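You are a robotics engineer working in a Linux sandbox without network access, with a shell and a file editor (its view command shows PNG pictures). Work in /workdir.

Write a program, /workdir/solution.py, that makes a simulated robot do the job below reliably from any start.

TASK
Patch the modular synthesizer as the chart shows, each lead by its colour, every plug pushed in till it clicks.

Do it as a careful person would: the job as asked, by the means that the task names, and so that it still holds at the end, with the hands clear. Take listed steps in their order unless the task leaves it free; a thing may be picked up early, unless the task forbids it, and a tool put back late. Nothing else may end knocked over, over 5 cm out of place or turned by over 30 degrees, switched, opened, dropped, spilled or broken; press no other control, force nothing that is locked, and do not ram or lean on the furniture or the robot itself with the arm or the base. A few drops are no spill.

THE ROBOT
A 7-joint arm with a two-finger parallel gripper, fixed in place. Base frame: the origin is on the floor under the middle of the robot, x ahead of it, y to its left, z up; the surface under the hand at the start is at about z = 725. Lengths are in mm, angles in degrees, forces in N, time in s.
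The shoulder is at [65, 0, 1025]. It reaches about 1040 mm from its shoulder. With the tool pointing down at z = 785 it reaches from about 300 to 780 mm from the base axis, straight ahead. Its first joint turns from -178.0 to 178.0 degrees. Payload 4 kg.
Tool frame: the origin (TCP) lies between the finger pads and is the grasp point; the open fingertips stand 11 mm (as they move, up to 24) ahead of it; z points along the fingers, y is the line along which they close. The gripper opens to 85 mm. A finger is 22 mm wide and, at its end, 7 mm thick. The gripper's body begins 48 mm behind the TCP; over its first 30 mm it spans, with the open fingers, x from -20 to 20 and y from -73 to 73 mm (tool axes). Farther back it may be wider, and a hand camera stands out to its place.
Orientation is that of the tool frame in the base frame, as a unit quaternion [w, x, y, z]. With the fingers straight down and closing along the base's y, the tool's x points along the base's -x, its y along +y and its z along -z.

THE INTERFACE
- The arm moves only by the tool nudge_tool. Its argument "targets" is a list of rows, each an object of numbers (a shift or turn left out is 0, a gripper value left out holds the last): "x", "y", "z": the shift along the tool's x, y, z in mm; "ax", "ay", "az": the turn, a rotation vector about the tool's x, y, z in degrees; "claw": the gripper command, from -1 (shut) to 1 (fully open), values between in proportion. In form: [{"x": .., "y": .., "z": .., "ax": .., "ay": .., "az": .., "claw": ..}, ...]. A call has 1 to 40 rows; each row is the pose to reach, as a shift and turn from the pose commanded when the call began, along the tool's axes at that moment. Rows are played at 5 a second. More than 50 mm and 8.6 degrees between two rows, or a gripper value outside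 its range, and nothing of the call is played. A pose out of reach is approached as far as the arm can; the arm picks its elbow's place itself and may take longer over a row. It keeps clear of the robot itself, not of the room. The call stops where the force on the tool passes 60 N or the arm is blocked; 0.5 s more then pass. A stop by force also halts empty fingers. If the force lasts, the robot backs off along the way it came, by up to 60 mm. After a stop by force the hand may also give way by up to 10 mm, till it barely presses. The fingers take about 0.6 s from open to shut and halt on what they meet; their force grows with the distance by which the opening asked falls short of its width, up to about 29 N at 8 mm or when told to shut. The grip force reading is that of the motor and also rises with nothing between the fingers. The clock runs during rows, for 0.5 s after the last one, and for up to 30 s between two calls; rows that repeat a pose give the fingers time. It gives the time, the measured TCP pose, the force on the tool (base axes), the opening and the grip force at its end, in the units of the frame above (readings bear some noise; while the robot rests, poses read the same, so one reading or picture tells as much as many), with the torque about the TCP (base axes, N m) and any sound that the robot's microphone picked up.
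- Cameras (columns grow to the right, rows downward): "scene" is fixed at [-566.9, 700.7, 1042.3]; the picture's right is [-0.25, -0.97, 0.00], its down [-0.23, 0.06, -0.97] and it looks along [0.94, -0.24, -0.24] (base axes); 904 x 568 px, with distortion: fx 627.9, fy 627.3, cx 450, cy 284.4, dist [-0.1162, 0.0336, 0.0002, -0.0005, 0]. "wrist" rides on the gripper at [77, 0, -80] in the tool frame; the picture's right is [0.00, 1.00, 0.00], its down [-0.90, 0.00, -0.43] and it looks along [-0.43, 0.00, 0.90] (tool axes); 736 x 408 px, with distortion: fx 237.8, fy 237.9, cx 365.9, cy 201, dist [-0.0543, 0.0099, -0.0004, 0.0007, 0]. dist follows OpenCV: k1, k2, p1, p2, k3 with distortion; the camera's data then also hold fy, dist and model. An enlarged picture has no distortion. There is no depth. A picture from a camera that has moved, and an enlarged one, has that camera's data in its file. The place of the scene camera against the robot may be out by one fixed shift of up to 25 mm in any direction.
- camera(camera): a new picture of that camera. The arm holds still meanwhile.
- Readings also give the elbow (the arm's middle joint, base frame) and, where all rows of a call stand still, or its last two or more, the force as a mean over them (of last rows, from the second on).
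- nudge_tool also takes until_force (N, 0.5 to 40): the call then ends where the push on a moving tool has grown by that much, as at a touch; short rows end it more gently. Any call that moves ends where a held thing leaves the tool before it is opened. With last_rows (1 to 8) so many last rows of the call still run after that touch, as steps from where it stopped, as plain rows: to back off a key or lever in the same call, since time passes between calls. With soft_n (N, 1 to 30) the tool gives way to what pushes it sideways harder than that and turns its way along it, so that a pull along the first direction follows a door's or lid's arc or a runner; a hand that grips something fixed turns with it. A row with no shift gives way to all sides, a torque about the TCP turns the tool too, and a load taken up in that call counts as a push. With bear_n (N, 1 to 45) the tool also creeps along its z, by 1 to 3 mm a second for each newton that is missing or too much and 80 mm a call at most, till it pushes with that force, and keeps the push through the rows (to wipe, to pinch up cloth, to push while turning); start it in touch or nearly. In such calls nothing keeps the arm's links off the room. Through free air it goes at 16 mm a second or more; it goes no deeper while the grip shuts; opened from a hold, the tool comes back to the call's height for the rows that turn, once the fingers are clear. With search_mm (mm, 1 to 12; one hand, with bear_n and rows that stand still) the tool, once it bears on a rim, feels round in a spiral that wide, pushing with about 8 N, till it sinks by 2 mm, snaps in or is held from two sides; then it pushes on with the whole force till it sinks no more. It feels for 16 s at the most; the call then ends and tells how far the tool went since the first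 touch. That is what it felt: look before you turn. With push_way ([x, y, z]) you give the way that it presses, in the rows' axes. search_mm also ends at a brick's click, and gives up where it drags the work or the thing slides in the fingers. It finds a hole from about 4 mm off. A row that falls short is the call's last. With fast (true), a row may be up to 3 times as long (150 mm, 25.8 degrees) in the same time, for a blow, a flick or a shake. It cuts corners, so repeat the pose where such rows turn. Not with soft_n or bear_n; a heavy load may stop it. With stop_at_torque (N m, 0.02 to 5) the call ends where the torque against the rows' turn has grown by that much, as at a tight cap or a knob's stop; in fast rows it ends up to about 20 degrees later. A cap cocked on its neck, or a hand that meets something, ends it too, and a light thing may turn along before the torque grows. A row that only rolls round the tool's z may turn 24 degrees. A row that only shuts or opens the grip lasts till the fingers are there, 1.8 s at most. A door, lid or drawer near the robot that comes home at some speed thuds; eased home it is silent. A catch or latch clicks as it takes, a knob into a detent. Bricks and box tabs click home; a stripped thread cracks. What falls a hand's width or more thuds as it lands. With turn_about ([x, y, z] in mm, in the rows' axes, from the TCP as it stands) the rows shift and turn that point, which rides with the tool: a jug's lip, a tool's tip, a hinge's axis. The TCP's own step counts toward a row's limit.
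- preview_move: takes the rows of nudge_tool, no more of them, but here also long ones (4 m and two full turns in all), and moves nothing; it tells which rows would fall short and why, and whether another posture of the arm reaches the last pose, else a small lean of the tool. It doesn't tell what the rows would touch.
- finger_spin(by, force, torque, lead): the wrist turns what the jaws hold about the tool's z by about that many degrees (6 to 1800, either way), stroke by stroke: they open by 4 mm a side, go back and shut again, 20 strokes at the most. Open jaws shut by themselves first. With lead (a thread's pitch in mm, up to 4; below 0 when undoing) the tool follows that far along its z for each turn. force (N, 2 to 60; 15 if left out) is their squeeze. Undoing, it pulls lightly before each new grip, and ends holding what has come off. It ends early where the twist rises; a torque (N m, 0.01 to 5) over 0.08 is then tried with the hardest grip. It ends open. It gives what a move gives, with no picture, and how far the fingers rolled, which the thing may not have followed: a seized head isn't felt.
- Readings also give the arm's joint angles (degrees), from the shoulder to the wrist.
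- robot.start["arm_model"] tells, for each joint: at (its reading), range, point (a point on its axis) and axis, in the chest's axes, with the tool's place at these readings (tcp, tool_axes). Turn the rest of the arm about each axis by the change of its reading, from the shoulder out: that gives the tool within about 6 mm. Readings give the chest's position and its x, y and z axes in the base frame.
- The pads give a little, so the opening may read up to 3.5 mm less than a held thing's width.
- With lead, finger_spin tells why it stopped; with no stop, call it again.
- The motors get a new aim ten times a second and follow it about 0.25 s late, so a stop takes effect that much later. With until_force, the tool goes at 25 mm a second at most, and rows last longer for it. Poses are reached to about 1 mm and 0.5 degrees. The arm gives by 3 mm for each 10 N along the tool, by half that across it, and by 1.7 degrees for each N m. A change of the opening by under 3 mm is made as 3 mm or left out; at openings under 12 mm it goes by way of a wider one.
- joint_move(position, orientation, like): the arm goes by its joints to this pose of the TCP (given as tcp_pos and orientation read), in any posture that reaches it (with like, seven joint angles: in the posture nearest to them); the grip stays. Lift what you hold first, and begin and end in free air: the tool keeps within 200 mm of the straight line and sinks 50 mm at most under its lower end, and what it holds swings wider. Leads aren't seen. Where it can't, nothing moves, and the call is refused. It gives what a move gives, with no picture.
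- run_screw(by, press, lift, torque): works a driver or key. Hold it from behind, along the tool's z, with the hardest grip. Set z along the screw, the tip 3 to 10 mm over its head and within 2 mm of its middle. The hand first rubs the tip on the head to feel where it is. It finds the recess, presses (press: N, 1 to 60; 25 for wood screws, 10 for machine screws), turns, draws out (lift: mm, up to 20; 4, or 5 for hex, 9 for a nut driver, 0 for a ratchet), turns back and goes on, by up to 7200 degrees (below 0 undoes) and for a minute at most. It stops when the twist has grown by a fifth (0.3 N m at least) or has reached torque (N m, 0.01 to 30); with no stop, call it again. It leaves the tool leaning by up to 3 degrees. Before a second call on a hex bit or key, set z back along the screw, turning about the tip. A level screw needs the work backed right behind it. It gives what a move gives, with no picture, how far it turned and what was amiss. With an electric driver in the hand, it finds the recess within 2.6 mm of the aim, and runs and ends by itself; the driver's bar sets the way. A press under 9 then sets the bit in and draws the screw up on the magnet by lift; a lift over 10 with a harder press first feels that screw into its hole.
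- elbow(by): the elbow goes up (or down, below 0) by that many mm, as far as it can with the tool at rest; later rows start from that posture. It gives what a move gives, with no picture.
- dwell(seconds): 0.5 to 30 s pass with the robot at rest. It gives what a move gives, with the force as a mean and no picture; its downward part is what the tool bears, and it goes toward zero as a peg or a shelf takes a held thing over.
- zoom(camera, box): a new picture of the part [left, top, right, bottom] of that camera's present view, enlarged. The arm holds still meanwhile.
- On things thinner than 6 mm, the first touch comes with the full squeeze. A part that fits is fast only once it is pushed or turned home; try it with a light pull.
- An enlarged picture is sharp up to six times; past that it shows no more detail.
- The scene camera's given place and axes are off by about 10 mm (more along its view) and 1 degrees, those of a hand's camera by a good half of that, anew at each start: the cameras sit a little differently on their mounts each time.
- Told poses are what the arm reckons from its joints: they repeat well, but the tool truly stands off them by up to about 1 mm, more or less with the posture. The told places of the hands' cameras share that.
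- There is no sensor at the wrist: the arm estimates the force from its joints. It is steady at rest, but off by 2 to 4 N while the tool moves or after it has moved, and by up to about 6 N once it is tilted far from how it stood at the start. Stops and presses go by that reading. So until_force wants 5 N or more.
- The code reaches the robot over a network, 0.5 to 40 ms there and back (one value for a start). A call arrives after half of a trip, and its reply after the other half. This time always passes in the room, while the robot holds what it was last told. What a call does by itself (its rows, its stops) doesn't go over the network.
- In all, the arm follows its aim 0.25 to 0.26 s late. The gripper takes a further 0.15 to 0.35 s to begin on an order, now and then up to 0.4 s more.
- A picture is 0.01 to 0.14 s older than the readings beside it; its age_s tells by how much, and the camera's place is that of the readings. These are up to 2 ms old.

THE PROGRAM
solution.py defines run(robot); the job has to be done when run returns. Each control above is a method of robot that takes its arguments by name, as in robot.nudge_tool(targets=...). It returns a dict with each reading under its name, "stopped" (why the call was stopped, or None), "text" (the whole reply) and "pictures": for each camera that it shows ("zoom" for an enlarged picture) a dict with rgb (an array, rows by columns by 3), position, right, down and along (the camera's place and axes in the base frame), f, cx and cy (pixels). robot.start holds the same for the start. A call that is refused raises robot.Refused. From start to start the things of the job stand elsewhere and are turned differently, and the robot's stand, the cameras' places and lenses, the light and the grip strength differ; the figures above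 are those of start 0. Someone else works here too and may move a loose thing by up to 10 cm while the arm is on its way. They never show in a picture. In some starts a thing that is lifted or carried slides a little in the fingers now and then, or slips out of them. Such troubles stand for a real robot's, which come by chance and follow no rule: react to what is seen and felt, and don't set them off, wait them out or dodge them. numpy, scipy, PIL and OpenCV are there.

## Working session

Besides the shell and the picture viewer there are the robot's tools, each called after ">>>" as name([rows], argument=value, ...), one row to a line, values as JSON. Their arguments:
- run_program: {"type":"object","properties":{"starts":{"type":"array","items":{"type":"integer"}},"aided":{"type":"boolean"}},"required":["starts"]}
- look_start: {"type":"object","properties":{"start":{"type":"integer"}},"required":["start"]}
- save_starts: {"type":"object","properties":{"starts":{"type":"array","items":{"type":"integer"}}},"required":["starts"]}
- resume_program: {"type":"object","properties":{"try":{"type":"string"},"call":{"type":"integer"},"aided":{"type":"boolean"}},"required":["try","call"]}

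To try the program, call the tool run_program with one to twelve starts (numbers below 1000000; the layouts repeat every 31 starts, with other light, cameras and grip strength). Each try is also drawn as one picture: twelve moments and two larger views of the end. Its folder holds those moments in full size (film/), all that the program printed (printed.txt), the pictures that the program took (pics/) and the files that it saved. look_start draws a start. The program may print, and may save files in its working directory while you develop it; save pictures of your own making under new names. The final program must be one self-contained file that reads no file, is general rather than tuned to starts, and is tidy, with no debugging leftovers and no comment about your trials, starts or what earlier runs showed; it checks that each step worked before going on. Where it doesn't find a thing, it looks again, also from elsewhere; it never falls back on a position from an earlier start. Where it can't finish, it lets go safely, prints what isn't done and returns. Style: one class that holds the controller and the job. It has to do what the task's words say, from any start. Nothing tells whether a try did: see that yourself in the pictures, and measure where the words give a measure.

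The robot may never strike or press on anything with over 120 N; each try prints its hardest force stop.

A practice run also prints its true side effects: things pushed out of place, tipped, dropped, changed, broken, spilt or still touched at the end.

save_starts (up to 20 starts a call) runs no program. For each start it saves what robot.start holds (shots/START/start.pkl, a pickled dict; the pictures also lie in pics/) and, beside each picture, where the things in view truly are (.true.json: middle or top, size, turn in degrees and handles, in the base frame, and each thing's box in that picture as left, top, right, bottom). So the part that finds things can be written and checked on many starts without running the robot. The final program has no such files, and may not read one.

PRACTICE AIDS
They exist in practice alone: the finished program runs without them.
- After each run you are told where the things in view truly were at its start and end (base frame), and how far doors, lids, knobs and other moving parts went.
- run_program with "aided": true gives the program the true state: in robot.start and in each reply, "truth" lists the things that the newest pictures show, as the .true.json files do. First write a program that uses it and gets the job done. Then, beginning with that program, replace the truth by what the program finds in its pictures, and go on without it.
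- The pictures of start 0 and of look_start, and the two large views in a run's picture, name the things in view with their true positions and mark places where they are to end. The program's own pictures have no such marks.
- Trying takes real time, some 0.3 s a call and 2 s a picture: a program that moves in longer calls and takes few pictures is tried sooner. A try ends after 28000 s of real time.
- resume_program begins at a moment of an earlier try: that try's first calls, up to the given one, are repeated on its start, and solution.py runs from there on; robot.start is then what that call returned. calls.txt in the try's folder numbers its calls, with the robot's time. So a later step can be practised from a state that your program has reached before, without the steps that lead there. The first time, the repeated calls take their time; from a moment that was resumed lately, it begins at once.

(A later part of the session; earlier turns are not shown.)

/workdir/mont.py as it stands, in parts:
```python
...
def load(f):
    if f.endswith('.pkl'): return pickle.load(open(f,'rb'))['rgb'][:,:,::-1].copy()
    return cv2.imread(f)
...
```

```bash
cd /workdir; sed -n 1300,1709p core.py; cat devrun.py; cat ed.py; cat sum.sh pic.sh lg.sh
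```

```text
        cost += reach + np.where(self.room(p, r, OPEN) > 0, 0, np.inf)
        return [(cost[k], p[k], r[k], q[k]) for k in np.argsort(cost)[:40:4] if np.isfinite(cost[k])]

    def way_to_table(self, colour, held, start, near):
        """A path to just over a place where the held plug can be laid down, and the pose that lays it there."""
        for cost, p, r, q in self.resting_places(colour, held, start, near):
            path = self.route(start, near, (p + 35 * UP - 25 * r @ held[1], r), q, HOLDING)
            if self.can_follow(near, start, path and path + [(p, r)]) is not None:
                self.note('   to table', cost, self.table_place(p), r @ held[1] @ level_axes(self.yaw))
                return path + [(p + 12 * UP, r)], (p, r)
        return None

    # ---- Taking a plug

    def holds(self):
        """Whether the fingers are shut on a plug's barrel."""
        return 9 < self.reading['opening'] < 13.5

    def go_over(self, colour, plans):
        """Goes to the hovering pose of the cheapest plan that the arm can carry out; gives its grasp, or None."""
        for cost, grasp, seating in sorted(plans, key=lambda plan: plan[0]):
            there = self.route(self.aim, self.joints(), (grasp['hover'], grasp['r']), grasp['q'], OPEN)
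            q = self.can_follow(self.joints(), self.aim, there and there + [(grasp['p'], grasp['r'])])
            if q is not None and self.goes_on(colour, grasp, seating, q) and self.travel(there):
                self.raise_elbow()
                self.note('plan', cost, grasp['angle'], grasp['q'], seating and (seating['jack'], seating['lean'], seating['twist']))
                if self.in_reach([(grasp['p'], grasp['r'])]):
                    return grasp
        return None

    def nearest_grasp(self, plug, angle):
        """The grasp of the plug, at about this angle, that is most like the way the hand stands; or None."""
        def swing(grasp):
            return np.degrees(norm(rotvec(self.aim[1].T @ grasp['r'])))

        angles = [a for a in {*STEEPNESS, *FROM_ABOVE} if abs(a - angle) <= 15]
        return min((g for g in self.grasps(plug, angles) if swing(g) < 35), default=None,
                   key=lambda g: g['cost'] + swing(g) + abs(g['angle'] - angle))

    def descend(self, grasp):
        """Brings the open fingers down to a grasp; tells whether they got there."""
        near = grasp['p'] + unit(grasp['hover'] - grasp['p']) * 14
        if self.move((near, grasp['r']), step=18):
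            self.move((grasp['p'], grasp['r']), step=5, settle=1, until_force=12)
        self.note('at grasp', (self.pose()[0] - grasp['p']) @ level_axes(self.yaw), self.force())
        return norm(self.pose()[0] - grasp['p']) < 4

    def skim(self, grasp):
        """Goes to a grasp near by, the fingers astride the lead and just clear of what it lies on."""
        p, r = (np.array(part) for part in zip(*self.rows(self.aim, [(grasp['p'], grasp['r'])], 12, 6)))
        p[:, 2] += np.clip(2.5 - self.room(p, r, OPEN), 0, 12)
        if self.room(p, r, OPEN).min() > -1 and self.travel(list(zip(p, r))):
            self.move((grasp['p'], grasp['r']), step=5, settle=1, until_force=12)
        self.note('skimmed', grasp['angle'], (self.pose()[0] - grasp['p']) @ level_axes(self.yaw), self.force())
        return self.off((grasp['p'], grasp['r'])) < 8

    def lift(self, plug, grasp):
        """Shuts the fingers that stand astride a plug, and lifts it. Gives the hold, or None."""
        for _ in range(2):
            if not self.has_moved(plug):
                break
            grasp = self.nearest_grasp(plug, grasp['angle'])
            if grasp is None or not self.skim(grasp):
                return None
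        p, r = self.pose()
        self.fingers(0)
        self.note('shut', self.reading['opening'], self.reading['finger_force'])
        held = r.T @ (plug['middle'] - p) * [1, 0, 1], unit(r.T @ plug['way'] * [1, 0, 1])
        if not 1.5 < self.reading['opening'] < 13.5:
            return None
        self.shift(50 * UP, step=18, settle=1)
        return self.look_at_held(plug['colour'], held)[0] if self.holds() else held

    def take(self, plug, jacks):
        """Takes a loose plug by its barrel or, if there is no way to, by its cable. Gives the hold, or None."""
        colour = plug['colour']
        for _ in range(3):
            plans = self.direct_plans(plug, jacks) + self.indirect_plans(plug)
            grasp = self.go_over(colour, [plan for plan in plans if plan[0] + 50 * self.covered(plug) < 240])
            if grasp is None:
                break
            self.tried.append((plug['middle'], grasp['r']))
            if not self.look_again(plug):
                return None
            grasp = self.nearest_grasp(plug, grasp['angle'])
            if grasp:
                return self.lift(plug, grasp) if self.descend(grasp) else None
        self.tried = self.tried[-1:]
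        return self.take_cable(colour, plug['middle'] - 23 * plug['way'], -plug['way'], plug)

    def take_cable(self, colour, start, way, plug=None):
        """Pinches the cable that leaves start along way: near its loose plug, or, if that is unseen, far along it.

        Gives a hold for where the loose plug seems to be, or None.
        """
        middle = start + 40 * way if plug else self.on_table([self.table_place(start)[0], -70, 50])
        views = []

        def unlike_before(towards, r):
            return (sum(3 * np.maximum(30 - between(towards, view['eye'] - middle), 0) for view in views)
                    + 40 * np.maximum(-r[..., 0] @ way, 0))

        for _ in range(3):
            if self.look_at(middle, 270, unlike_before, above=20.):
                views.append(self.close_up(middle, 240) if plug else self.picture())
        if len(views) < 2:
            return None
        points, clear = self.trace_cable(views, colour, start, way, 150 if plug else 340)
        self.note('CABLE', clear, self.table_place(points[::3]))
        [self.show('cable_%d' % i, v, dots=points) for i, v in enumerate(views)]  #dev
        others, plans = [c for c in self.patch if c != colour], []
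        for k in range(1 if plug else 12, len(points) - 1, 2):
            if clear[k - 1:k + 2].mean() < 0.25 or clear[:k + 1].mean() < 0.2:
                continue
            along = unit(points[k - 1] - points[k + 1]) * (1 if plug else -1)
            end = plug['middle'] if plug else points[k] + 60 * along
            piece = dict(middle=points[k] + 3 * along - UP * np.clip(self.support(points[k]) - 5, 0, 5), way=along)
            beside = sheet(points[k], along, unit(np.cross(along, UP)), np.arange(-11., 12), np.arange(-16., 17))
            crowded = min(self.clutter(view, beside, others).mean() for view in views)
            for grasp in self.grasps(piece, (65, 90, 115, -90))[:3]:
                chord = grasp['r'].T @ (end - points[k]) * [1, 0, 1]
                grasp['held'] = grasp['r'].T @ (end - grasp['p']), unit(chord)
                plans.append((grasp['cost'] + (3 if plug else -3) * k + 300 * crowded + 30 * (grasp['angle'] < 0)
                              + self.tried_before(piece, grasp), grasp, None))
        grasp = self.go_over(colour, sorted(plans, key=lambda plan: plan[0])[:10])
        if grasp is None:
            return None
        self.tried.append((grasp['p'] + 19 * grasp['r'][:, 2], grasp['r']))
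        if not self.descend(grasp) or not 1.5 < self.fingers(0) < 13.5:
            self.note('pinch failed', self.reading['opening'])
            return None
        self.note('pinched', self.reading['opening'])
        self.shift(50 * UP, step=18, settle=1)
        return grasp['held']

    def lay_down(self, colour, held):
        """Lays the held plug on the table and opens the fingers a little; gives the place, or None if it can't."""
        way = self.way_to_table(colour, held, self.aim, self.joints())
        if way is None or not self.travel(way[0], 25, 7):
            return None
        self.move(way[1], step=5, settle=1, until_force=10)
        self.fingers(CAGE)
        p, r = self.pose()
        self.loose[colour] = [(1., p + r @ held[0])]
        return p + r @ held[0]

    def regrip(self, colour, jacks, held):
        """Lays the held plug down and takes it again from behind; the fingers stay round it. Gives the hold, or None."""
        place = self.lay_down(colour, held)
        plug = place is not None and self.examine(colour, place, 45.)
        self.note('REGRIP', plug and (plug['match'], plug['flat'], self.table_place(plug['middle']), plug['way'] @ level_axes(self.yaw)))
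        if not plug:
            return None
        closing = self.aim[1][:, 1]
        for _, grasp, seating in self.direct_plans(plug, jacks, closing) + self.indirect_plans(plug, closing):
            q = self.can_follow(self.joints(), self.aim, [(grasp['p'], grasp['r'])])
            if q is not None and self.goes_on(colour, grasp, seating, q):
                self.tried.append((plug['middle'], grasp['r']))
                return self.lift(plug, grasp) if self.skim(grasp) else None
        return None

    def fit_held(self, view, colour, middle, way, y):
        """Where a picture shows the plug that was last at this place between the pads, which close along y."""
        across, pinch = np.cross(y, way), middle - 6 * way
        tinted = None if colour == 'white' else colour

        def merit(fit):
            return fit[2] + self.plug_match(view, tinted, fit[0][None], fit[1][None], 0.8)[0]

        kept = self.trace_plug(view, middle, way, [0.3 * way, 0.2 * across, 0.4 * y], [0.008 * across, 0.01 * y])
        fits = [(merit(kept) + 0.12, kept)]
        slide, tilt, side = (a.reshape(-1, 1) for a in np.meshgrid(
            np.arange(-9, 12.1, 0.75), np.radians(np.arange(-36, 55, 3)), [-0.6, 0, 0.6]))
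        ways = np.cos(tilt) * way + np.sin(tilt) * across
        middles = pinch + (6 + slide) * ways + side * y
        score = self.plug_match(view, tinted, middles, ways, 0.8)
        score -= 0.04 * np.sqrt(np.abs(slide[:, 0]) / 3 + np.abs(tilt[:, 0]) / 0.15)
        for _ in range(3):
            k = score.argmax()
            aside = np.cross(y, ways[k])
            fit = self.trace_plug(view, middles[k], ways[k], [2 * ways[k], 1.2 * aside, 0.6 * y], [0.08 * aside, 0.02 * y])
            fits.append((merit(fit) - 0.002 * between(fit[1], way), fit))
            score[norm(middles + TIP * ways - middles[k] - TIP * ways[k]) < 3] = -np.inf
        return max(fits, key=lambda fit: fit[0])[1]

    def look_at_held(self, colour, held):
        """The hold as a picture shows it, how well the plug shows, and the picture."""
        p, r = self.pose()
        view = self.close_up(p + r @ (held[0] + 3 * held[1]), 58)
        middle, way, match = self.fit_held(view, colour, p + r @ held[0], r @ held[1], r[:, 1])
        now = r.T @ (middle - p), r.T @ way
        self.note('held', match, 'tip', now[0] + TIP * now[1], 'angle', np.degrees(np.arctan2(now[1][0], now[1][2])), np.degrees(now[1][1]), 'was', held[0] + TIP * held[1], np.degrees(np.arctan2(held[1][0], held[1][2])))
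        self.show('held_' + colour, view, [(match, middle, way)])
        return now, match, view

    # ---- Plugging in

    def fit_for_jack(self, held):
        """Whether the plug stands far enough and straight enough out of the fingers to be plugged in."""
        return self.holds() and between(held[1], UP) < 52 and held[1][0] > 0 and held[0][2] + TIP * held[1][2] > 37

    def tip_place(self, held, jack):
        """Where the held plug's tip is, from the jack, in the panel's axes."""
        p, r = self.pose()
        return (p + r @ (held[0] + TIP * held[1]) - self.on_panel(JACKS[jack])) @ panel_axes(self.yaw)

    def line_up(self, held, target, **options):
        """Stands the held plug square to the panel with its tip at target."""
        n = self.normal()
        p, r = self.holding(held, target + TIP * n, frame(-n, np.cross(self.aim[1][:, 1], -n)))
        return self.move((p, r), **options)

    def hole_in(self, view, jack):
        """Where a picture shows the jack, on the panel, or None."""
        rings = self.find_rings(view, 3.5, [jack], 0.55)
        return self.onto_panel(view, rays(view, rings[jack])[0]) if rings else None

    def onto_panel(self, view, ray):
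        return view['eye'] + ray * ((self.origin - view['eye']) @ self.normal()) / (ray @ self.normal())

    def enter(self, colour, jack, held):
        """Sets the held plug's pin into the jack. Gives the hold, or None if the pin didn't go in."""
        n, hole = self.normal(), self.on_panel(JACKS[jack])
        aim = np.zeros(3)
        self.line_up(held, hole + 12 * n, step=18, settle=1)
        for lengthwise, sideways in ((1.5, 0), (-3, 0), (1.5, 1.5), (0, -3), (0, 0)):
            if not self.holds():
                return None
            held, match, view = self.look_at_held(colour, held)
            if not self.fit_for_jack(held):
                return None
            seen = self.hole_in(view, jack)
            if seen is not None and not aim.any():
                aim = 0.7 * (seen - hole)
            if norm((self.tip_place(held, jack) - aim @ panel_axes(self.yaw))[:2]) > 0.7:
                self.line_up(held, hole + aim + 8 * n, step=4, settle=1)
            self.note('above', self.tip_place(held, jack), seen is not None, aim @ panel_axes(self.yaw), self.force() @ panel_axes(self.yaw))
            self.line_up(held, hole + aim - 9 * n, step=2.5, settle=1, until_force=8)
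            self.note('touch', self.tip_place(held, jack), self.force() @ panel_axes(self.yaw), self.reading.get('heard'))
            if self.tip_place(held, jack)[2] < -3:
                return held
            touching, match, view = self.look_at_held(colour, held)
            seen = self.hole_in(view, jack)
            p, r = self.pose()
            tip = p + r @ (touching[0] + TIP * touching[1])
            if seen is not None and match > 0.45 and abs((tip - hole) @ n) < 2.5:
                miss = self.onto_panel(view, tip - view['eye']) - seen
                aim = tip - n * ((tip - hole) @ n) - hole - miss
                self.note('missed by', miss @ panel_axes(self.yaw))
            else:
                aim = aim + lengthwise * np.cross(n, r[:, 1]) + sideways * r[:, 1]
            held = touching
            self.move((p + 10 * n, r), step=5, settle=1)
        return None

    def push(self, held, jack, most):
        """Pushes the plug on, with a slight twist to and fro, till it clicks, slides, or the force grows too large."""
        n, hole = self.normal(), self.on_panel(JACKS[jack])
        for travel in (self.tip_place(held, jack)[2] + DETENT + 3.5, 2.5, 2.5, 2.5, 2.5, 2.5, 2.5):
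            p, r = self.aim[0] - travel * n, self.aim[1]
            twists = [turn(np.radians(angle) * n) for angle in (5, -5, 0)]
            self.move(*[(hole + twist @ (p - hole), twist @ r) for twist in twists], step=3, swing=5, settle=1)
            self.note('push', self.tip_place(held, jack), self.force() @ panel_axes(self.yaw), self.reading.get('heard'))
            if self.clicked or self.force() @ n > most or self.tip_place(held, jack)[2] < -SEATED - 2:
                break
        self.move(self.pose(), step=3)
        self.fingers(OPEN)

    def press_home(self, jack):
        """Grips a plug that stands in its jack afresh, by its barrel or behind that, and pushes till it clicks."""
        for angle, behind, most in ((20, 0, 24), (8, 11, 32), (25, -2, 26), (8, 13, 38)):
            middle, way = self.in_hand(30)
            swing = turn([0, np.radians(angle - 30), 0])
            held = [0, 0, 20] + swing @ (middle + behind * way - [0, 0, 20]), swing @ way
            if not self.clicked and self.line_up(held, self.on_panel(JACKS[jack]) - DETENT * self.normal(), step=8, settle=1):
                opening = self.fingers(0)
                self.note('regripped in jack', angle, behind, opening)
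                if 3.5 < opening < 13.5:
                    self.push(held, jack, most)
                self.fingers(OPEN)

    def withdraw(self):
        """Opens the fingers and draws the hand back and up."""
        if abs(self.reading['opening'] - OPEN) > 3:
            self.fingers(OPEN)
        p, r = self.aim
        if self.table_place(p)[2] < 160:
            back = p + 30 * unit(0.3 * UP - r[:, 2])
            for way in (UP - r[:, 2], UP, UP + unit(self.shoulder - p), unit(self.shoulder - p)):
                path = [(back, r), (back + 80 * unit(way), r)]
                if self.room(path[1][0][None], r[None], OPEN)[0] > 5 and self.travel(path, 20):
                    return
            self.shift(40 * UP, step=20)

    def go_over_jack(self, jacks, held, avoid=()):
        """Carries the hand to over one of the jacks; gives the seating, or None. Leans near avoid are costly."""
        seatings = [(s['cost'] + 0.1 * norm(self.on_panel(JACKS[jack]) - self.aim[0])
                     + sum(40 * (between(s['r'][:, 1], other) < 35) for other in avoid), s)
                    for jack in jacks for s in self.seatings(jack, held, self.aim[1], self.joints())[::2]]
        for cost, seating in sorted(seatings, key=lambda pair: pair[0])[:12]:
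            onward, seat = self.way_to_jack(self.aim, self.joints(), seating), (seating['p'], seating['r'])
            if self.can_follow(self.joints(), self.aim, onward and onward + [seat]) is not None and self.travel(onward, 25, 7):
                self.raise_elbow()
                self.note('carry', seating['jack'], seating['lean'], seating['twist'], cost, self.joints())
                if self.in_reach([seat]):
                    return seating
        return None

    def insert(self, colour, jacks, held):
        """Carries the held plug to one of the jacks and pushes it home. Gives None if it went in, else the hold."""
        missed = []
        while len(missed) < 2 and self.fit_for_jack(held):
            seating = self.go_over_jack(jacks, held, missed)
            if seating is None:
                break
            jack, self.clicked = seating['jack'], False
            entered = self.enter(colour, jack, held)
            if entered:
                self.push(entered, jack, 20)
                self.press_home(jack)
                self.note('INSERTED' if self.clicked else 'UNCLICKED', colour, jack, self.joints(), self.reading['t'])
                self.plugged[jack], self.tried = colour, []
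                if not self.clicked:
                    self.unclicked.add(jack)
                return None
            self.note('NOT ENTERED', self.reading['opening'])
            self.shift(70 * self.normal(), step=18, settle=1)
            missed.append(seating['r'][:, 1])
            held = self.look_at_held(colour, held)[0]
        return held

    # ---- The job

    def pick_up(self, colour, jacks):
        """Finds a loose plug of the colour and takes it. Gives the hold, or None."""
        for plugs in self.find_plugs(colour):
            costs = [min([plan[0] for plan in self.direct_plans(plug, jacks)] + [170]) + 100 * self.covered(plug) for plug in plugs]
            self.note('costs', costs, [self.covered(plug) for plug in plugs])
            for k in np.argsort(costs):
                if plugs[k]['flat'] or self.confirm(plugs[k]):
                    return self.take(plugs[k], jacks)
        return None if self.tether is None else self.take_cable(colour, self.tether, self.normal())

    def plug_in(self, colour):
        """Makes one attempt to put a loose plug of the colour into a jack that the chart gives it."""
        jacks = [jack for jack in self.patch[colour] if jack not in self.plugged]
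        twin = [jack for jack in self.patch[colour] if jack in self.plugged]
        self.tether = self.on_panel(JACKS[twin[0]] + 35 * UP) if twin else None
        self.note('=====', colour, jacks, self.reading['t'])
        held = self.pick_up(colour, jacks)
        for regrips in range(4):
            held = held and self.insert(colour, jacks, held)
            if held is None or self.reading['opening'] < 1.5:
                break
            if regrips < 3:
                held = self.regrip(colour, jacks, held)
            else:
                self.lay_down(colour, held)
        self.tether = None
        self.withdraw()
        self.show('scene', None)

    def seat_match(self, view, jack):
        """How well a picture shows the jack's plug as fully in, and as stopped at the catch."""
        colour, n = self.plugged[jack], self.normal()
        places = np.array([(u, v, TIP - depth) for depth in (SEATED, DETENT) for u in (-.6, 0, .6) for v in (-.6, 0, .6)])
        middles, ways = self.on_panel(JACKS[jack] + places), np.tile(-n, (len(places), 1))
        edges, parts = self.edge_match(view, middles, ways, 0.8)
        match = edges[:, ~np.isin(parts, (METAL, POINT))].mean(1)
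        if colour != 'white':
            match = 0.45 * match + 0.55 * self.colour_match(view, colour, middles, ways, 0.8)
        return match.reshape(2, -1).max(1)

    def inspect(self):
        """Looks at the panel from several sides, and notes the plugs that aren't fully in."""
        matches = {jack: [] for jack in self.plugged}
        for towards in ((-.8, -.3, 1), (0, .1, 1), (.8, -.3, 1), (0, -1.3, 1)):
            if self.look_at(self.origin, 250, lambda t, r: 2 * between(t, level_axes(self.yaw) @ towards), tilts=(0, 18, 34, 48)):
                view = self.close_up(self.origin + 10 * UP, 185)
                self.show('inspect', view)
                for jack in self.plugged:
                    matches[jack].append(self.seat_match(view, jack))
        for jack in matches: self.note('seat', jack, self.plugged[jack], np.array(matches[jack]).T)
        self.popped = False

    def missing(self, colour):
        return [jack for jack in self.patch[colour] if jack not in self.plugged]

    def run(self):
        self.fingers(OPEN)
        if not self.find_synthesizer() or not self.read_chart():
            return
        for u in (240, -240):
            self.look_at(self.on_table([u, -30, 0]), 330)
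            self.survey()
        self.patch_all()

    def patch_all(self):
        for _ in range(3):
            for colour in ('white', 'yellow', 'orange', 'purple', 'blue', 'red', 'green'):
                self.tried = []
                for _ in range(6):
                    if self.missing(colour) and self.reading['t'] < 1100:
                        self.plug_in(colour)
        self.inspect()
        print('plugged', len(self.plugged), 'unclicked', self.unclicked, 't', self.reading['t'])


def run(robot):
    Patcher(robot).run()
import sys, os, time, pickle, traceback
import numpy as np, cv2
from core import *
def fmt(x):
    if isinstance(x,(float,np.floating)): return '%.2f'%x
    if isinstance(x,np.ndarray):
        if x.ndim==0: return fmt(float(x))
        if x.ndim>1: return '['+' '.join(fmt(a) for a in x)+']'
        m=np.abs(x).max(initial=0); f='%.0f' if len(x)==7 else '%.2f' if m<=1.5 else '%.1f'
        return '['+' '.join(f%a for a in x)+']'
    if isinstance(x,(list,tuple)): return '('+' '.join(fmt(a) for a in x)+')'
    return str(x)
def overlay(c,view,plugs=(),marks=(),dots=()):
    im=view['rgb'][:,:,::-1].copy()
    for m in dots: cv2.circle(im,tuple(int(round(a)) for a in project(view,m)),2,(255,0,255),-1)
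    for m,mid,way in plugs:
        pts,_,_=c.outline(mid[None],way[None],view['eye'])
        for x,y in project(view,pts[0]): cv2.circle(im,(int(x*8),int(y*8)),8,(255,0,255),-1,cv2.LINE_AA,3)
        x,y=project(view,mid); cv2.putText(im,'%.2f'%m,(int(x)+40,int(y)),0,.6,(255,255,0),2)
    for m in marks:
        x,y=project(view,m); cv2.circle(im,(int(x),int(y)),14,(255,0,255),1)
    return im
class Counter:
    def __init__(s,r): s.r=r; s.n=0; s.start=r.start; s.Refused=r.Refused; s.trace=open('trace.pkl','wb')
    def __getattr__(s,k):
        f=getattr(s.r,k)
        def g(**kw):
            s.n+=1; out=f(**kw)
            if k in('nudge_tool','elbow','joint_move','preview_move'):
                pickle.dump((s.n,k,kw,{a:b for a,b in out.items() if a!='pictures'}),s.trace); s.trace.flush()
            return out
        return g
STATE=('origin','yaw','mount_error','chart','patch','plugged','loose','opening','aim','tried','unclicked','tether')
class Dev(Patcher):
    def __init__(s,robot):
        s.log=open('log.txt','w'); s.k=0; os.makedirs('d',exist_ok=True); s.t0=time.time()
        super().__init__(Counter(robot))
    def state(s): return {k:getattr(s,k) for k in STATE if hasattr(s,k)}
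    def note(s,*w):
        print('%d'%s.robot.n,*[fmt(x) for x in w],file=s.log,flush=True)
        if w[0]=='=====': pickle.dump(s.state(),open('d/state%d.pkl'%s.robot.n,'wb'))
    def show(s,name,view,plugs=(),marks=(),dots=()):
        if view is None:
            sc=s.make_view(s.first['pictures']['scene'] if hasattr(s,'first') else s.robot.start['pictures']['scene'],False)
            x,y=project(sc,s.on_table([0,-40,80])); h=sc['f']*330/norm(s.origin-sc['eye'])
            box=[int(max(0,x-h)),int(max(0,y-h*.6)),int(min(904,x+h)),int(min(568,y+h*.6))]
            view=s.make_view(s.robot.zoom(camera='scene',box=box)['pictures']['zoom'],False)
        n='d/%04d_%s'%(s.robot.n,name)
        cv2.imwrite(n+'.jpg',overlay(s,view,plugs,marks,dots))
        pickle.dump(dict(view={k:v for k,v in view.items() if k in('rgb','f','fy','cx','cy','dist','told','eye','axes','pose','opening')},plugs=list(plugs),pose=s.pose(),state=s.state()),open(n+'.pkl','wb'))
def run(robot):
    job=None
    if robot.start['t']>0:
        import json,exp
        job=json.load(open('/workdir/resume.json')); now=robot.start
        robot.start=first=pickle.load(open('/workdir/shots/%d/start.pkl'%(job['start']%31),'rb')) if 'first' not in job else pickle.load(open(job['first'],'rb'))
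    else: pickle.dump(robot.start,open('start.pkl','wb'))
    c=Dev(robot)
    if job:
        d=pickle.load(open(job['state'],'rb'))
        for k,v in d.get('state',d).items(): setattr(c,k,v)
        c.first=first; c.reading=now; c.robot.n=job['call']
        if job.get('stopped'): c.aim=c.pose()
        if 'tcp_pos' not in now or job.get('dwell'): c.reading=robot.dwell(seconds=0.5)
    try: getattr(exp,job['f'])(c,*job.get('args',[])) if job else c.run()
    except Exception:
        traceback.print_exc(file=c.log); print(traceback.format_exc()[-600:])
    print('real %.0f cpu %.0f calls %d'%(time.time()-c.t0,time.process_time(),c.robot.n)); c.log.close()
class Fake:
    Refused=Exception
    def __init__(s,n=0): s.start=pickle.load(open('/workdir/shots/%d/start.pkl'%n,'rb'))
def offline(f=None,n=0,verbose=True):
    c=Patcher(Fake(n))
    if verbose: c.note=lambda *w: print(*[fmt(x) for x in w])
    if f is None: return c
    d=pickle.load(open(f,'rb'))
    for k,v in d.get('state',d).items(): setattr(c,k,v)
    return c,d
s=open('/workdir/core.py').read()
def rep(a,b,n=1):
    global s
    assert s.count(a)>=1,a
    assert n==0 or s.count(a)==n,(s.count(a),a)
    s=s.replace(a,b)
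def between(a,b,new):
    global s
    i=s.index(a); j=s.index(b,i) if b else len(s)
    s=s[:i]+new+s[j:]
def save(): open('/workdir/core.py','w').write(s)
#!/bin/bash
# one line per attempt
python - "$@" <<'P'
import sys,re
for run in sys.argv[1:]:
    out=[];print('##',run)
    for l in open(f'/workdir/runs/{run}/log.txt'):
        w=l.split()
        if len(w)<2: continue
        k=w[1]
        if k=='=====': out.append(f"{w[0]} {w[2][:3]}{'2' if l.count('(')==2 else '1'} t{float(w[-1]):.0f}:"); continue
        if not out: continue
        t={'in':lambda:'s%d'%len(re.findall('True|False',l)),'confirm':lambda:'c','plan':lambda:'P'+w[3],'moved':lambda:'mv','shut':lambda:'sh%.0f'%float(w[2]),'CABLE':lambda:'CAB','pinched':lambda:'pin','pinch':lambda:'nopin',
           'REGRIP':lambda:'RG'+('-' if w[2] in('None','False') else ''),'skimmed':lambda:'sk'+w[2],'carry':lambda:'>'+w[2][1]+w[3][0],'touch':lambda:'t','push':lambda:'p','regripped':lambda:'R','INSERTED':lambda:'OK','UNCLICKED':lambda:'UNCLICKED','NOT':lambda:'NOENT','UNWIND':lambda:'UNW',
           'HEARD':lambda:'' if 'snap' in l else '!'+'_'.join(w[2:5]),'move':lambda:'' if 'as much as' in l else 'STOP','preview':lambda:'x','rehearsal':lambda:'y','REPAIR':lambda:'REPAIR'}.get(k)
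        if t and t(): out[-1]+=' '+t()
    for o in out: print(re.sub(r'( \S+)(?:\1(?= |$))+',lambda m:m.group(1)+'*%d'%(len(m.group(0))//len(m.group(1))),o)[:210])
P
#!/bin/bash
# pic.sh RUN start:call ... -> the dev picture at that call, or the raw one
R=$1; shift
for a in "$@"; do s=${a%%:*}; n=${a##*:}; f=$(ls runs/${R}_start$s/d/$(printf %04d $n)_*.jpg 2>/dev/null | tail -1); [ -z "$f" ] && f=$(ls runs/${R}_start$s/pics/$(printf %03d $n)_*.png | tail -1); echo $f; done
#!/bin/bash
# short log
grep -vE '^[0-9]+ (went|panel|elbow|chart|at grasp|costs \(\) )|as much as was asked' runs/$1/log.txt | grep -vE ' push .*None| above | carry ' | cut -c1-${2:-170}
```

```bash
cd /workdir; ./sum.sh 015_start0 015_start12 015_start16 015_start19 015_start20 015_start2; nproc; df -h /workdir | tail -1
```

```text
## 015_start0
32 whi1 t43: s2 c P30 sh12 >00 t p*4 OK
67 whi2 t82: s1 c P40 sh12 >10 t p*2 OK
99 yel1 t121: s1 c P90 sh12 RG sk30 sh12 >20 t p*4 OK
146 yel2 t180: s1 c P35 sh12 >12 t p*2 OK
179 ora1 t219: s2 c P40 sh12 >42 t p*3 OK
212 ora2 t260: s1 c y*3 P75 sh12 RG sk75 sh12 RG-
260 ora2 t327: s1 P90 sh12 RG-
283 ora2 t350: s1 P120 sh12 RG sk30 sh12 >50 t p*5 OK
330 pur1 t406: s2 P90 sh12 RG sk30 sh12 y >32 t p*3 OK
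376 pur2 t462: s0*2 s1 P90 sh12 RG sk105 sh12 RG-
417 pur2 t504: s1 c P90 sh12 RG-
443 pur2 t533: s1 P90 sh12 RG sk30 sh12 >41 t p*3 OK
489 blu1 t590: s2 P90 sh12 RG sk35 sh12 >31 t p*3 OK
534 blu2 t647: s1 c P105 sh12 RG y sk30
566 blu2 t691: s1 c P40 mv sh12 >51 t*2 p*3 OK
605 red1 t737: s2 STOP P30 sh12 >40 t p*2 OK
636 red2 t775: s1 c CAB P65 pin RG sk30 sh3 RG STOP sk35 STOP y*3
686 red2 t841: s1 c P90 sh12 RG-
714 red2 t875: s1 c P30 sh12 >21 t p*3 OK
748 gre1 t918: s1 P90 sh12 STOP RG-
771 gre1 t951: s1 c P120
789 gre1 t970: s1 c P75
807 gre1 t990: s1 c P105 sh0
828 gre1 t1010: s1 c s0 s1 c P105 mv P30
866 gre1 t1043: s0 s1 c P75
889 gre1 t1062: s1 c s0 s1 c P90
918 gre1 t1087: s0 s1 c P90 mv STOP P30
## 015_start12
34 whi1 t46: s2 c P35 sh12 >00 t p*3 OK
68 whi2 t83: s1 P120 sh12 RG-
93 whi2 t115: s1 c P30 sk30 sh12 RG-
125 whi2 t149: s1 P75
138 whi2 t160: s1 P105 sh12 RG-
161 whi2 t180: s1 P35
173 yel1 t191: s2 P35 sh12 >12 t p*2 OK
203 yel2 t225: s1 c P30 sh12 >20 t p*3 OK y*2
235 ora1 t261: s0*3 s1 P90 sh12 RG sk30 sh12 >42 NOENT >42 t p*5 R*4 UNCLICKED
324 ora2 t350: s1 P30 sh12 RG-
347 ora2 t376: y s1 P75 sh12 RG sk30 sh12 >50 t p*4 OK
392 pur1 t437: s2 P45 sh12 >41 t p*3 OK
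422 pur2 t472: s1 P105 sh12 RG sk30 sh12 >32 t*3 p*4 OK
476 blu1 t536: s2 P35 sh12 >31 t p*3 OK
507 blu2 t571: s1 c P30 sk35 sh12 >51 t p*5 OK
546 red1 t619: s2 P90 sh12 RG sk30 sh12 >40 t p*3 OK
591 red2 t679: s1 c P75 sh12 RG sk30 sk45 sh12 >21 t*2 p*4 OK
650 gre1 t750: s2 P90 sh12 RG sk30 sh12 >30 t p*4 OK
696 gre2 t808: s0*3 s1 c P60 sh12 RG
735 gre2 t852: s1 c s0*5 s1 c s0*2 CAB P65 pin RG y sk30
809 gre2 t927: s1 c P30 mv
827 gre2 t943: s1 c P40 sh12 >11 t p*3 OK
862 whi2 t989: s1 c P40 sh12 RG-
894 whi2 t1025: s1 P90 sh12 RG sk30 sh11 STOP
929 whi2 t1064: s1 c P90 sh12 RG-
957 whi2 t1099: s1 c P90 sh12 RG-
## 015_start16
33 whi1 t53: s2 P40 sh12 >00 t p*5 OK
67 whi2 t93: s1 c P30 sh12 >10 t p*7 R p*3 OK
111 yel1 t151: s2 P40 sh12 >20 t*2 p*5 OK
148 yel2 t193: s0 s1 c P40 sh12 >12 t p*3 OK
182 ora1 t232: s1 P90 sh12 RG sk35 sh12 >42 t p*2 OK
231 ora2 t291: s1 c P30 mv
250 ora2 t313: y*3 s1 y*18 UNW CAB P65 pin RG-
286 ora2 t374: s1 c P35 sh12 x*2 >50 t p*7 R p*3 OK
334 pur1 t435: s2 P45 sh12 >41 t p*7 R p*4 OK
377 pur2 t492: s1 P90 sh12 !thud RG sk30 sh12 RG-
408 pur2 t526: s1 P45 sh12 >32 t p*6 OK
444 blu1 t573: s2 P90 sh12 RG sk35 sh12 >31 t*2 p*4 OK
494 blu2 t633: s1 c P40 sh12 >51 t p*3 OK
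529 red1 t678: s2 P40 sh12 >21 t p*4 OK
560 red2 t721: s1 P120 sh12 RG sk30 sh12 RG sk30 sh12 >40 t p*3 OK
619 gre1 t802: s2 P105 sh12 RG sk30 sh12 >30 t p*4 OK
665 gre2 t861: s1 c P30 sh12 >11 t p*3 OK
## 015_start19
33 whi1 t45: s2 P30 sh12 >00 t p*3 OK
63 whi2 t78: s1 c x P40
81 whi2 t100: y*10 UNW STOP s1 c P75 sh12 RG-
111 whi2 t148: s1 c P30 sh12 >10 t p*3 OK
144 yel1 t190: s2 P45 sh12 RG sk45 sh12 >12 t p*4 OK
188 yel2 t237: s1 c P75
204 yel2 t253: s1 c x*2 CAB P65 pin RG sk30*2 sh12 >20 t p*5 OK
265 ora1 t324: s2 P105 sh12 RG sk35 sh12 >42 t p*3 OK
309 ora2 t377: s1 c P75 sh0
328 ora2 t400: s1 c P40 sh12 >50 t p*5 OK
365 pur1 t449: s2 c P90 sh12 RG-
392 pur1 t480: s1 c P30
411 pur1 t502: s1 P30
424 pur1 t516: s1 P75
438 pur1 t528: s1 x CAB P115 pin RG sk30 sh4 RG sk30*3 sh6 RG sk30 sh12 >32 t p*5 OK
519 pur2 t619: s1 c P30 sh12 y*3 >41 t p*4 OK
567 blu1 t686: s2 P40 sh12 >31 t p*3 OK
597 blu2 t723: s1 P105 sh12 RG sk30*2 sh12 x >51 t p*4 OK
648 red1 t783: s2 P35 sh12 >40 t p*4 OK y*2
681 red2 t827: s1 c P75 sh12 RG y sk30
712 red2 t863: s1 c s1 c P30
735 red2 t888: s1 c P30 sh0
755 red2 t906: s1 c y P40 sh12 >21 t p*3 OK
797 gre1 t961: s2 c P30 sh0
818 gre1 t980: s2 P30 sh12 >30 t p*4 OK
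849 gre2 t1014: s1 c P30 sh12 >11 t p*3 R*3 p*3 R UNCLICKED
## 015_start20
34 whi1 t42: s2 P90 sh12 RG sk30 sh0
66 whi1 t77: s2 c P30
84 whi1 t98: s1 c P45
104 whi1 t116: y s2 P45 y
118 whi1 t133: s1 CAB P65 pin RG sk30 !thud sh4 !thud RG sk30 sh12 >00 t p*3 OK y*2
182 whi2 t211: s1 c P75 sh12 RG sk30 sk45 sh12 >10 t p*3 OK
234 yel1 t281: s2 P40 sh12 >12 t p*3 OK
264 yel2 t317: s1 P30 sh12 >20 t p*3 OK
294 ora1 t352: s2 P30 sh12 >42 t p*3 OK
325 ora2 t390: s1 P105 sh12 RG sk30 sk40 sh12 >50 t p*3 OK
375 pur1 t455: s2 P75 sh12 RG y sk35
399 pur1 t485: s2 c P45 sh12 >41 t p*3 OK y
432 pur2 t522: y*2 s1 P90 sh12 RG sk30 sh12 >32 t p*4 OK
476 blu1 t577: s1 c P75 sh12 RG sk30 sh12 >31 t p*2 OK
523 blu2 t636: s1 c P30 sh12 >51 t p*3 OK
556 red1 t679: s2 P30 sh12 >40 t p*3 OK
588 red2 t718: s1 P90 sh12 RG sk30 sh12 >21 t*5 NOENT >21 NOENT RG-
660 red2 t800: s1 c P90 sh12 RG sk90 sh12 RG sk30 sh12 >21 t p*3 OK
720 gre1 t875: s2 P45 sh12 >11 t p*3 OK
752 gre2 t914: s1 c P30 sh12 >30 t p*4 OK
## 015_start2
35 whi1 t46: s2 P30 mv sh12 RG sk30 sh12 >00 t*5 NOENT >00 t*2 p*2 OK
119 whi2 t137: s0*6 s1 c s0*2 CAB P-90 pin RG-
213 whi2 t209: s1 c s1 c P30 mv P105 sh12 RG sk30 sk45 STOP sk60
264 whi2 t272: s1 c s1 c s1 c P45 STOP
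294 whi2 t312: y*5 s1 c P75 sh12 >10 t NOENT RG-
332 whi2 t356: s1 P90 sh12 RG- y*2
355 yel1 t377: s2 P90 mv sh12 RG sk35 sh12 >12 t*2 NOENT >12 NOENT RG-
410 yel1 t436: s1 x*2 CAB P115 nopin
434 yel1 t462: s1 c P40 mv STOP
452 yel1 t480: s2 c P120 mv sh12 RG-
481 yel1 t515: s2 P30 mv sh12 >12 t NOENT >12 t*5 NOENT RG-
548 yel1 t589: s2 c P120
565 ora1 t606: s2 c P90 mv sh12 RG y sk30
597 ora1 t645: s2 P35 mv sh12 >42 t*5 NOENT >42 t*5 NOENT RG sk35 sh12 >42 t*5 NOENT >42 t*5 NOENT RG sk30 sh12 >42 t*5 NOENT >42 t*5 NOENT RG sk30 sh12 >42 t*5 NOENT >42 t*5 NOENT !thud
929 ora1 t980: s0 s2 c*2 s1 c s1 c s0*2 s1 c s0*2
1018 ora1 t1046: s1 c s1 c s1 c s0 s1 c s2 c*2 s0*3
2
/dev/vda        252G  6.8G   75G   9% /
```

View /workdir/start0/pics/000_scene.png

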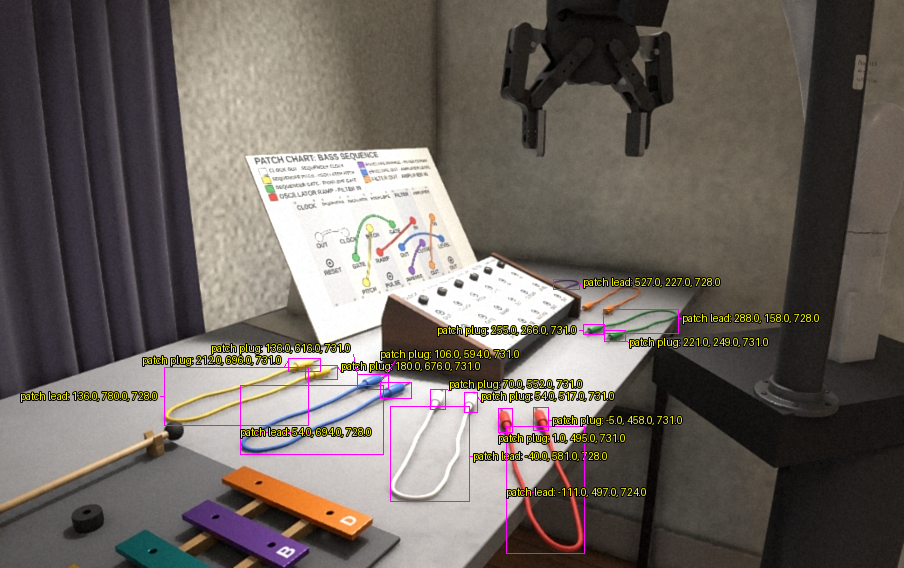

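```bash
cd /workdir; python - <<'P'
import re,numpy as np,collections
for s in (0,12,16,19,20):
    col=None;d=collections.defaultdict(list)
    for l in open(f'runs/015_start{s}/log.txt'):
        w=l.split()
        if len(w)>2 and w[1]=='=====': col=w[2]
        if len(w)>2 and w[1]=='held': d[col].append(float(w[2]))
    print(s,{k[:3]:' '.join('%d'%(100*x) for x in sorted(v)[:7]) for k,v in d.items()})
P
ls runs/015_start12; grep -h "move ended" runs/015_start*/log.txt | grep -v "as much as" | cut -c1-200; for s in 12 19; do grep -B22 UNCLICKED runs/015_start$s/log.txt | cut -c1-150 | grep -v "move ended"; done
```

```text
0 {'whi': '62 66 67 70', 'yel': '35 54 57 62 71', 'ora': '49 56 60 60 61 64 67', 'pur': '56 56 61 61 62 64 67', 'blu': '56 57 57 63 65 70 71', 'red': '51 56 63 64 67', 'gre': '47'}
12 {'whi': '45 50 56 61 64 66 67', 'yel': '49 63 68 68', 'ora': '47 50 54 61 64 69 69', 'pur': '35 43 47 51 55 63 64', 'blu': '60 61 66 72', 'red': '65 67 67 68 70 70 71', 'gre': '33 66 68 68 69 74'}
16 {'whi': '65 68 71 73', 'yel': '54 65 66 67 67 69', 'ora': '55 65 67 71 73', 'pur': '43 50 52 59 65 70', 'blu': '57 59 62 63 64 69 71', 'red': '54 56 60 65 65 75', 'gre': '63 63 63 73 75'}
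19 {'whi': '51 65 66 67 69', 'yel': '53 64 67 73 74', 'ora': '63 65 66 67 68', 'pur': '61 65 68 76 77', 'blu': '56 60 62 67 75', 'red': '57 66 68 68 79', 'gre': '45 62 66 71'}
20 {'whi': '56 61 61 63 65 66', 'yel': '57 63 64 64', 'ora': '60 65 70 70 70', 'pur': '52 62 66 68 72 73', 'blu': '61 64 69 70 73', 'red': '33 34 34 40 40 41 43', 'gre': '45 69 69 73'}
calls.txt
d
film
film.png
log.txt
pics
printed.txt
solution.py
start.pkl
trace.pkl
612    move ended stopped in row 7: the arm was blocked (arm near the robot's body); the commanded pose is n 333.88 [2.4 -2.0 -0.6] [96 28 -7 98 8 58 -26]
681    move ended stopped in row 5: the arm was blocked (upper arm on something outside); the commanded pose 23.36 [1.2 0.5 1.7] [-13 69 -27 108 -23 53 162]
684    move ended stopped in row 4: the arm was blocked (upper arm on something outside); the commanded pose 93.38 [4.4 -1.6 1.5] [-14 67 -30 106 -19 57 158]
765    move ended stopped in row 3: the force on the tool passed its limit at 66 N (the readings are from af 37.12 [0.3 -2.8 14.9] [35 29 -2 135 -30 15 111]
937    move ended stopped in row 3: the held thing left the tool; the commanded pose is now the measured one 341.62 [3.3 0.0 0.7] [77 18 23 123 -9 43 -137]
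924    move ended stopped in row 3: the held thing left the tool; the commanded pose is now the measured one 20.12 [0.1 2.1 -3.5] [-80 84 -62 111 21 2 79]
82    move ended None 49.56 [1.8 1.8 -1.8] [-2 56 110 116 -78 117 -176]
260    move ended stopped in row 5: the force on the tool passed its limit at 60 N (the readings are from af 31.79 [-4.4 -0.1 1.4] [58 39 14 136 -32 -16 9]
291    move ended stopped in row 3: the force on the tool passed its limit at 60 N (the readings are from af 35.48 [-2.4 -0.8 1.1] [19 32 0 137 61 -23 -20]
448    move ended stopped in row 3: the force on the tool passed its limit at 62 N (the readings are from af 42.34 [-3.3 -1.1 2.1] [74 51 24 112 47 35 -89]
282 REGRIP (0.56 False [33.4 -152.5 14.6] [-0.62 0.12 -0.78])
285 skimmed 30 [0.16 -0.55 -0.46] [-0.30 1.10 0.60]
286 straddling [0.44] [0.53] [4.5 -0.6 -6.5] 19.59
287 shut 12.00 29.30
289 held 0.54 tip [8.2 1.0 46.9] angle 30.87 0.52 was [8.0 0.0 46.0] 29.74
291 carry (4 2) 130.00 14.15 23.73 [-22 35 26 95 4 59 30]
294 held 0.69 tip [21.0 -0.1 29.9] angle 73.54 -0.39 was [8.2 1.0 46.9] 30.87
294 NOT ENTERED 12.00
296 held 0.47 tip [8.3 0.8 47.0] angle 30.86 -0.00 was [8.2 1.0 46.9] 30.87
298 carry (4 2) 90.00 40.00 24.62 [-34 38 30 87 -17 70 18]
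301 held 0.50 tip [8.4 0.6 46.9] angle 31.01 0.27 was [8.3 0.8 47.0] 30.86
301 above [0.0 -0.5 11.3] True [0.23 -0.04 0.00] [0.7 0.5 2.6]
302 touch [0.3 -1.5 -8.4] [-0.5 -0.3 4.5] None
303 push [0.9 -1.5 -9.9] [0.0 0.7 5.9] None
304 push [0.8 -2.0 -11.7] [0.5 -0.2 7.1] None
305 push [1.0 -2.5 -13.6] [2.8 -2.5 10.9] None
306 push [0.7 -2.8 -15.9] [1.2 -3.4 9.1] None
307 push [0.4 -1.5 -18.4] [1.7 -1.8 9.9] None
311 regripped in jack 20 0 0.00
314 regripped in jack 8 11 0.00
317 regripped in jack 25 -2 0.00
320 regripped in jack 8 13 0.00
321 UNCLICKED orange (4 2) [-37 34 21 113 -30 26 30] 347.70
855 went [-92 47 0 77 -34 62 102] [-108 51 -31 77 -7 56 83] 1019.60
856 confirm [0.65 0.61] [199.8 -0.9 19.5] [0.45 0.50 -0.74]
858 plan 97.86 30 [-74 50 0 90 -26 26 -7] ((1 1) 160.00 134.02)
860 hover [0.62 0.65 0.61] 0.46 [199.4 -0.8 19.6] [0.45 0.50 -0.74] [-77 46 -1 86 -20 34 -12]
862 at grasp [0.70 -1.31 0.65] [1.40 -0.30 -1.40]
863 straddling [0.61] [0.61] [-2.3 0.1 3.2] 5.37
864 shut 12.00 27.80
866 held 0.62 tip [7.3 -0.2 47.2] angle 30.08 -0.46 was [7.7 -0.0 47.5] 30.15
869 carry (1 1) 160.00 134.02 86.64 [-28 36 -10 94 42 60 21]
872 held 0.45 tip [-4.6 -0.9 58.1] angle 6.02 -0.28 was [7.3 -0.2 47.2] 30.08
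873 above [0.4 0.1 8.5] False [0.00 0.00 0.00] [-0.75 -0.06 -1.04]
874 touch [0.3 0.0 -8.0] [-1.1 -0.0 1.6] None
875 push [-0.1 -0.6 -11.3] [-0.87 0.67 0.50] None
876 push [0.9 -0.2 -13.9] [-1.47 -0.31 0.33] None
877 push [1.2 -0.2 -16.4] [-1.20 0.16 0.26] None
881 regripped in jack 20 0 2.80
884 regripped in jack 8 11 2.80
887 regripped in jack 25 -2 3.60
888 push [0.3 -0.0 -11.1] [0.3 1.5 0.6] None
889 push [0.4 0.1 -13.4] [-0.41 0.52 0.88] None
890 push [0.4 -0.3 -16.1] [-0.7 1.7 -0.1] None
895 regripped in jack 8 13 2.80
896 UNCLICKED green (1 1) [-47 36 -16 106 41 28 30] 1074.80
```

```bash
cd /workdir; python - <<'P'
import re,numpy as np,collections
for s in (0,12,16,19,20):
    seq=[]
    for l in open(f'runs/015_start{s}/log.txt'):
        w=l.split()
        if len(w)>2 and w[1] in('touch','push'):
            n=[float(x) for x in re.findall(r'-?\d+\.\d+',l)]
            seq.append(('T' if w[1]=='touch' else '')+'%.0f/%.0f'%(-n[2],n[5]))
        if len(w)>2 and w[1]=='regripped': seq.append('R')
        if len(w)>1 and w[1] in('INSERTED','UNCLICKED','NOT'): 
            if s in(12,16): print(s,w[1][:3],' '.join(seq))
            seq=[]
P
cat runs/015_start12/printed.txt | cut -c1-300; python - <<'P'
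import pickle
f=open('/workdir/runs/015_start0/trace.pkl','rb')
while 1:
    try: n,k,kw,o=pickle.load(f)
    except EOFError: break
    if n in(611,612,764,765,766): print(n,k,{a:b for a,b in kw.items() if a!='targets'},len(kw.get('targets',[])),o.get('text','')[:500].replace('\n',' | '))
P
```

```text
12 INS T8/7 9/8 10/13 14/9
12 INS T8/4 10/8 13/7
12 INS T8/7 9/8 10/11 14/8
12 NOT 
12 UNC T8/4 10/6 12/7 14/11 16/9 18/10 R R R R
12 INS T5/-1 8/6 8/10 10/10 14/9
12 INS T4/5 9/6 9/8 13/8
12 INS T1/4 T2/1 T5/3 10/5 10/10 12/13 16/9
12 INS T8/5 9/9 10/10 14/6
12 INS T6/-1 8/4 10/5 11/9 12/14 16/11
12 INS T5/8 9/10 10/14 15/11
12 INS T2/3 T9/6 10/5 11/10 12/13 16/9
12 INS T8/4 9/8 10/10 13/10 15/13
12 INS T8/4 9/9 10/12 14/7
16 INS T6/-4 8/3 9/6 10/7 13/7 15/9
16 INS T4/3 7/8 8/14 8/15 11/17 13/18 15/18 18/17 R 8/7 8/10 12/8
16 INS T1/-0 T7/-3 8/2 10/2 11/8 11/9 16/7
16 INS T6/5 8/11 9/14 13/11
16 INS T6/6 8/11 13/9
16 INS T6/-2 7/4 7/8 8/13 9/16 11/16 14/17 16/19 R 6/9 7/11 12/9
16 INS T6/6 8/13 9/13 14/6 15/9 16/15 16/19 16/22 R 6/9 7/14 8/15 11/16
16 INS T6/1 8/6 8/10 9/14 10/18 12/20 16/16
16 INS T0/1 T6/-2 8/6 9/7 10/10 14/8
16 INS T7/4 9/7 10/8 14/5
16 INS T4/1 9/6 10/8 11/12 15/9
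16 INS T8/8 9/11 10/15 13/13
16 INS T5/-1 7/5 8/9 9/13 13/8
16 INS T5/6 10/9 13/8 15/8
plugged 13 unclicked {(4, 2)} t 1139.6
real 2168 cpu 160 calls 995
611 preview_move {} 24 every row is in reach
612 nudge_tool {} 21 t: 745.7 | tcp_pos: [-3.9, 432.7, 908.1] | orientation: [0.034, 0.763, 0.645, 0.014] | wrist_force: [2.4, -2.0, -0.6] | ft_torque: [0.06, 0.35, -0.09] | opening: 21.5 | finger_force: 0.0 | joint angles: [95.5, 27.8, -7.4, 97.5, 8.0, 57.8, -26.1] | elbow: [46.9, 195.0, 1397.1] | joints allow a turn about the tool's z of: [0.0, -250.0] | chest position: [0.1, 0.0, 1024.9] | chest axes: [[1.0, 0.0, 0.0], [0.0, 1.0, 0.0], [0.0, 0.0, 1.0]] | stops so far: 1 | stopped in row 7: the arm was blocked (arm near the robot's body); 
764 nudge_tool {} 21 t: 939.7 | tcp_pos: [275.1, 219.4, 780.8] | orientation: [-0.059, 0.51, 0.857, 0.045] | wrist_force: [7.3, -29.3, 39.3] | ft_torque: [0.21, 0.07, -0.41] | opening: 11.9 | finger_force: 28.2 | joint angles: [36.3, 29.9, -1.2, 134.8, -30.5, 15.1, 110.7] | elbow: [232.1, 120.0, 1389.9] | joints allow a turn about the tool's z of: [330.0, -170.0] | chest position: [-0.2, -0.9, 1024.9] | chest axes: [[1.0, 0.0, 0.0003], [0.0, 1.0, 0.0009], [-0.0003, -0.0009, 1.0]] | hardest press of base, trunk or arm so far: 87 N | stops so 
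765 nudge_tool {'until_force': 10} 4 t: 940.7 | tcp_pos: [276.6, 218.8, 784.2] | orientation: [-0.058, 0.511, 0.856, 0.051] | wrist_force: [0.3, -2.8, 14.9] | ft_torque: [-0.28, -0.05, -0.24] | opening: 11.9 | finger_force: 28.7 | joint angles: [34.9, 29.1, -2.2, 135.3, -30.3, 14.6, 110.9] | elbow: [230.9, 113.1, 1393.1] | joints allow a turn about the tool's z of: [330.0, -170.0] | chest position: [-0.1, -0.2, 1024.9] | chest axes: [[1.0, 0.0, 0.0], [0.0, 1.0, 0.0001], [0.0, -0.0001, 1.0]] | hardest press of base, trunk or arm so far: 87 N | stops so far: 
766 nudge_tool {} 1 t: 947.5 | tcp_pos: [277.5, 217.7, 786.4] | orientation: [-0.056, 0.512, 0.856, 0.054] | wrist_force: [1.9, -2.7, 1.9] | mean force: [1.88, -2.52, 1.89] | ft_torque: [0.02, 0.16, -0.26] | opening: 18.0 | finger_force: 0.2 | joint angles: [34.5, 28.6, -2.3, 135.5, -30.2, 14.5, 110.9] | elbow: [229.1, 110.0, 1393.9] | joints allow a turn about the tool's z of: [330.0, -170.0] | chest position: [-0.1, -0.1, 1024.9] | chest axes: [[1.0, 0.0, 0.0], [0.0, 1.0, 0.0], [0.0, 0.0, 1.0]] | hardest press of base, trunk or arm so far
```

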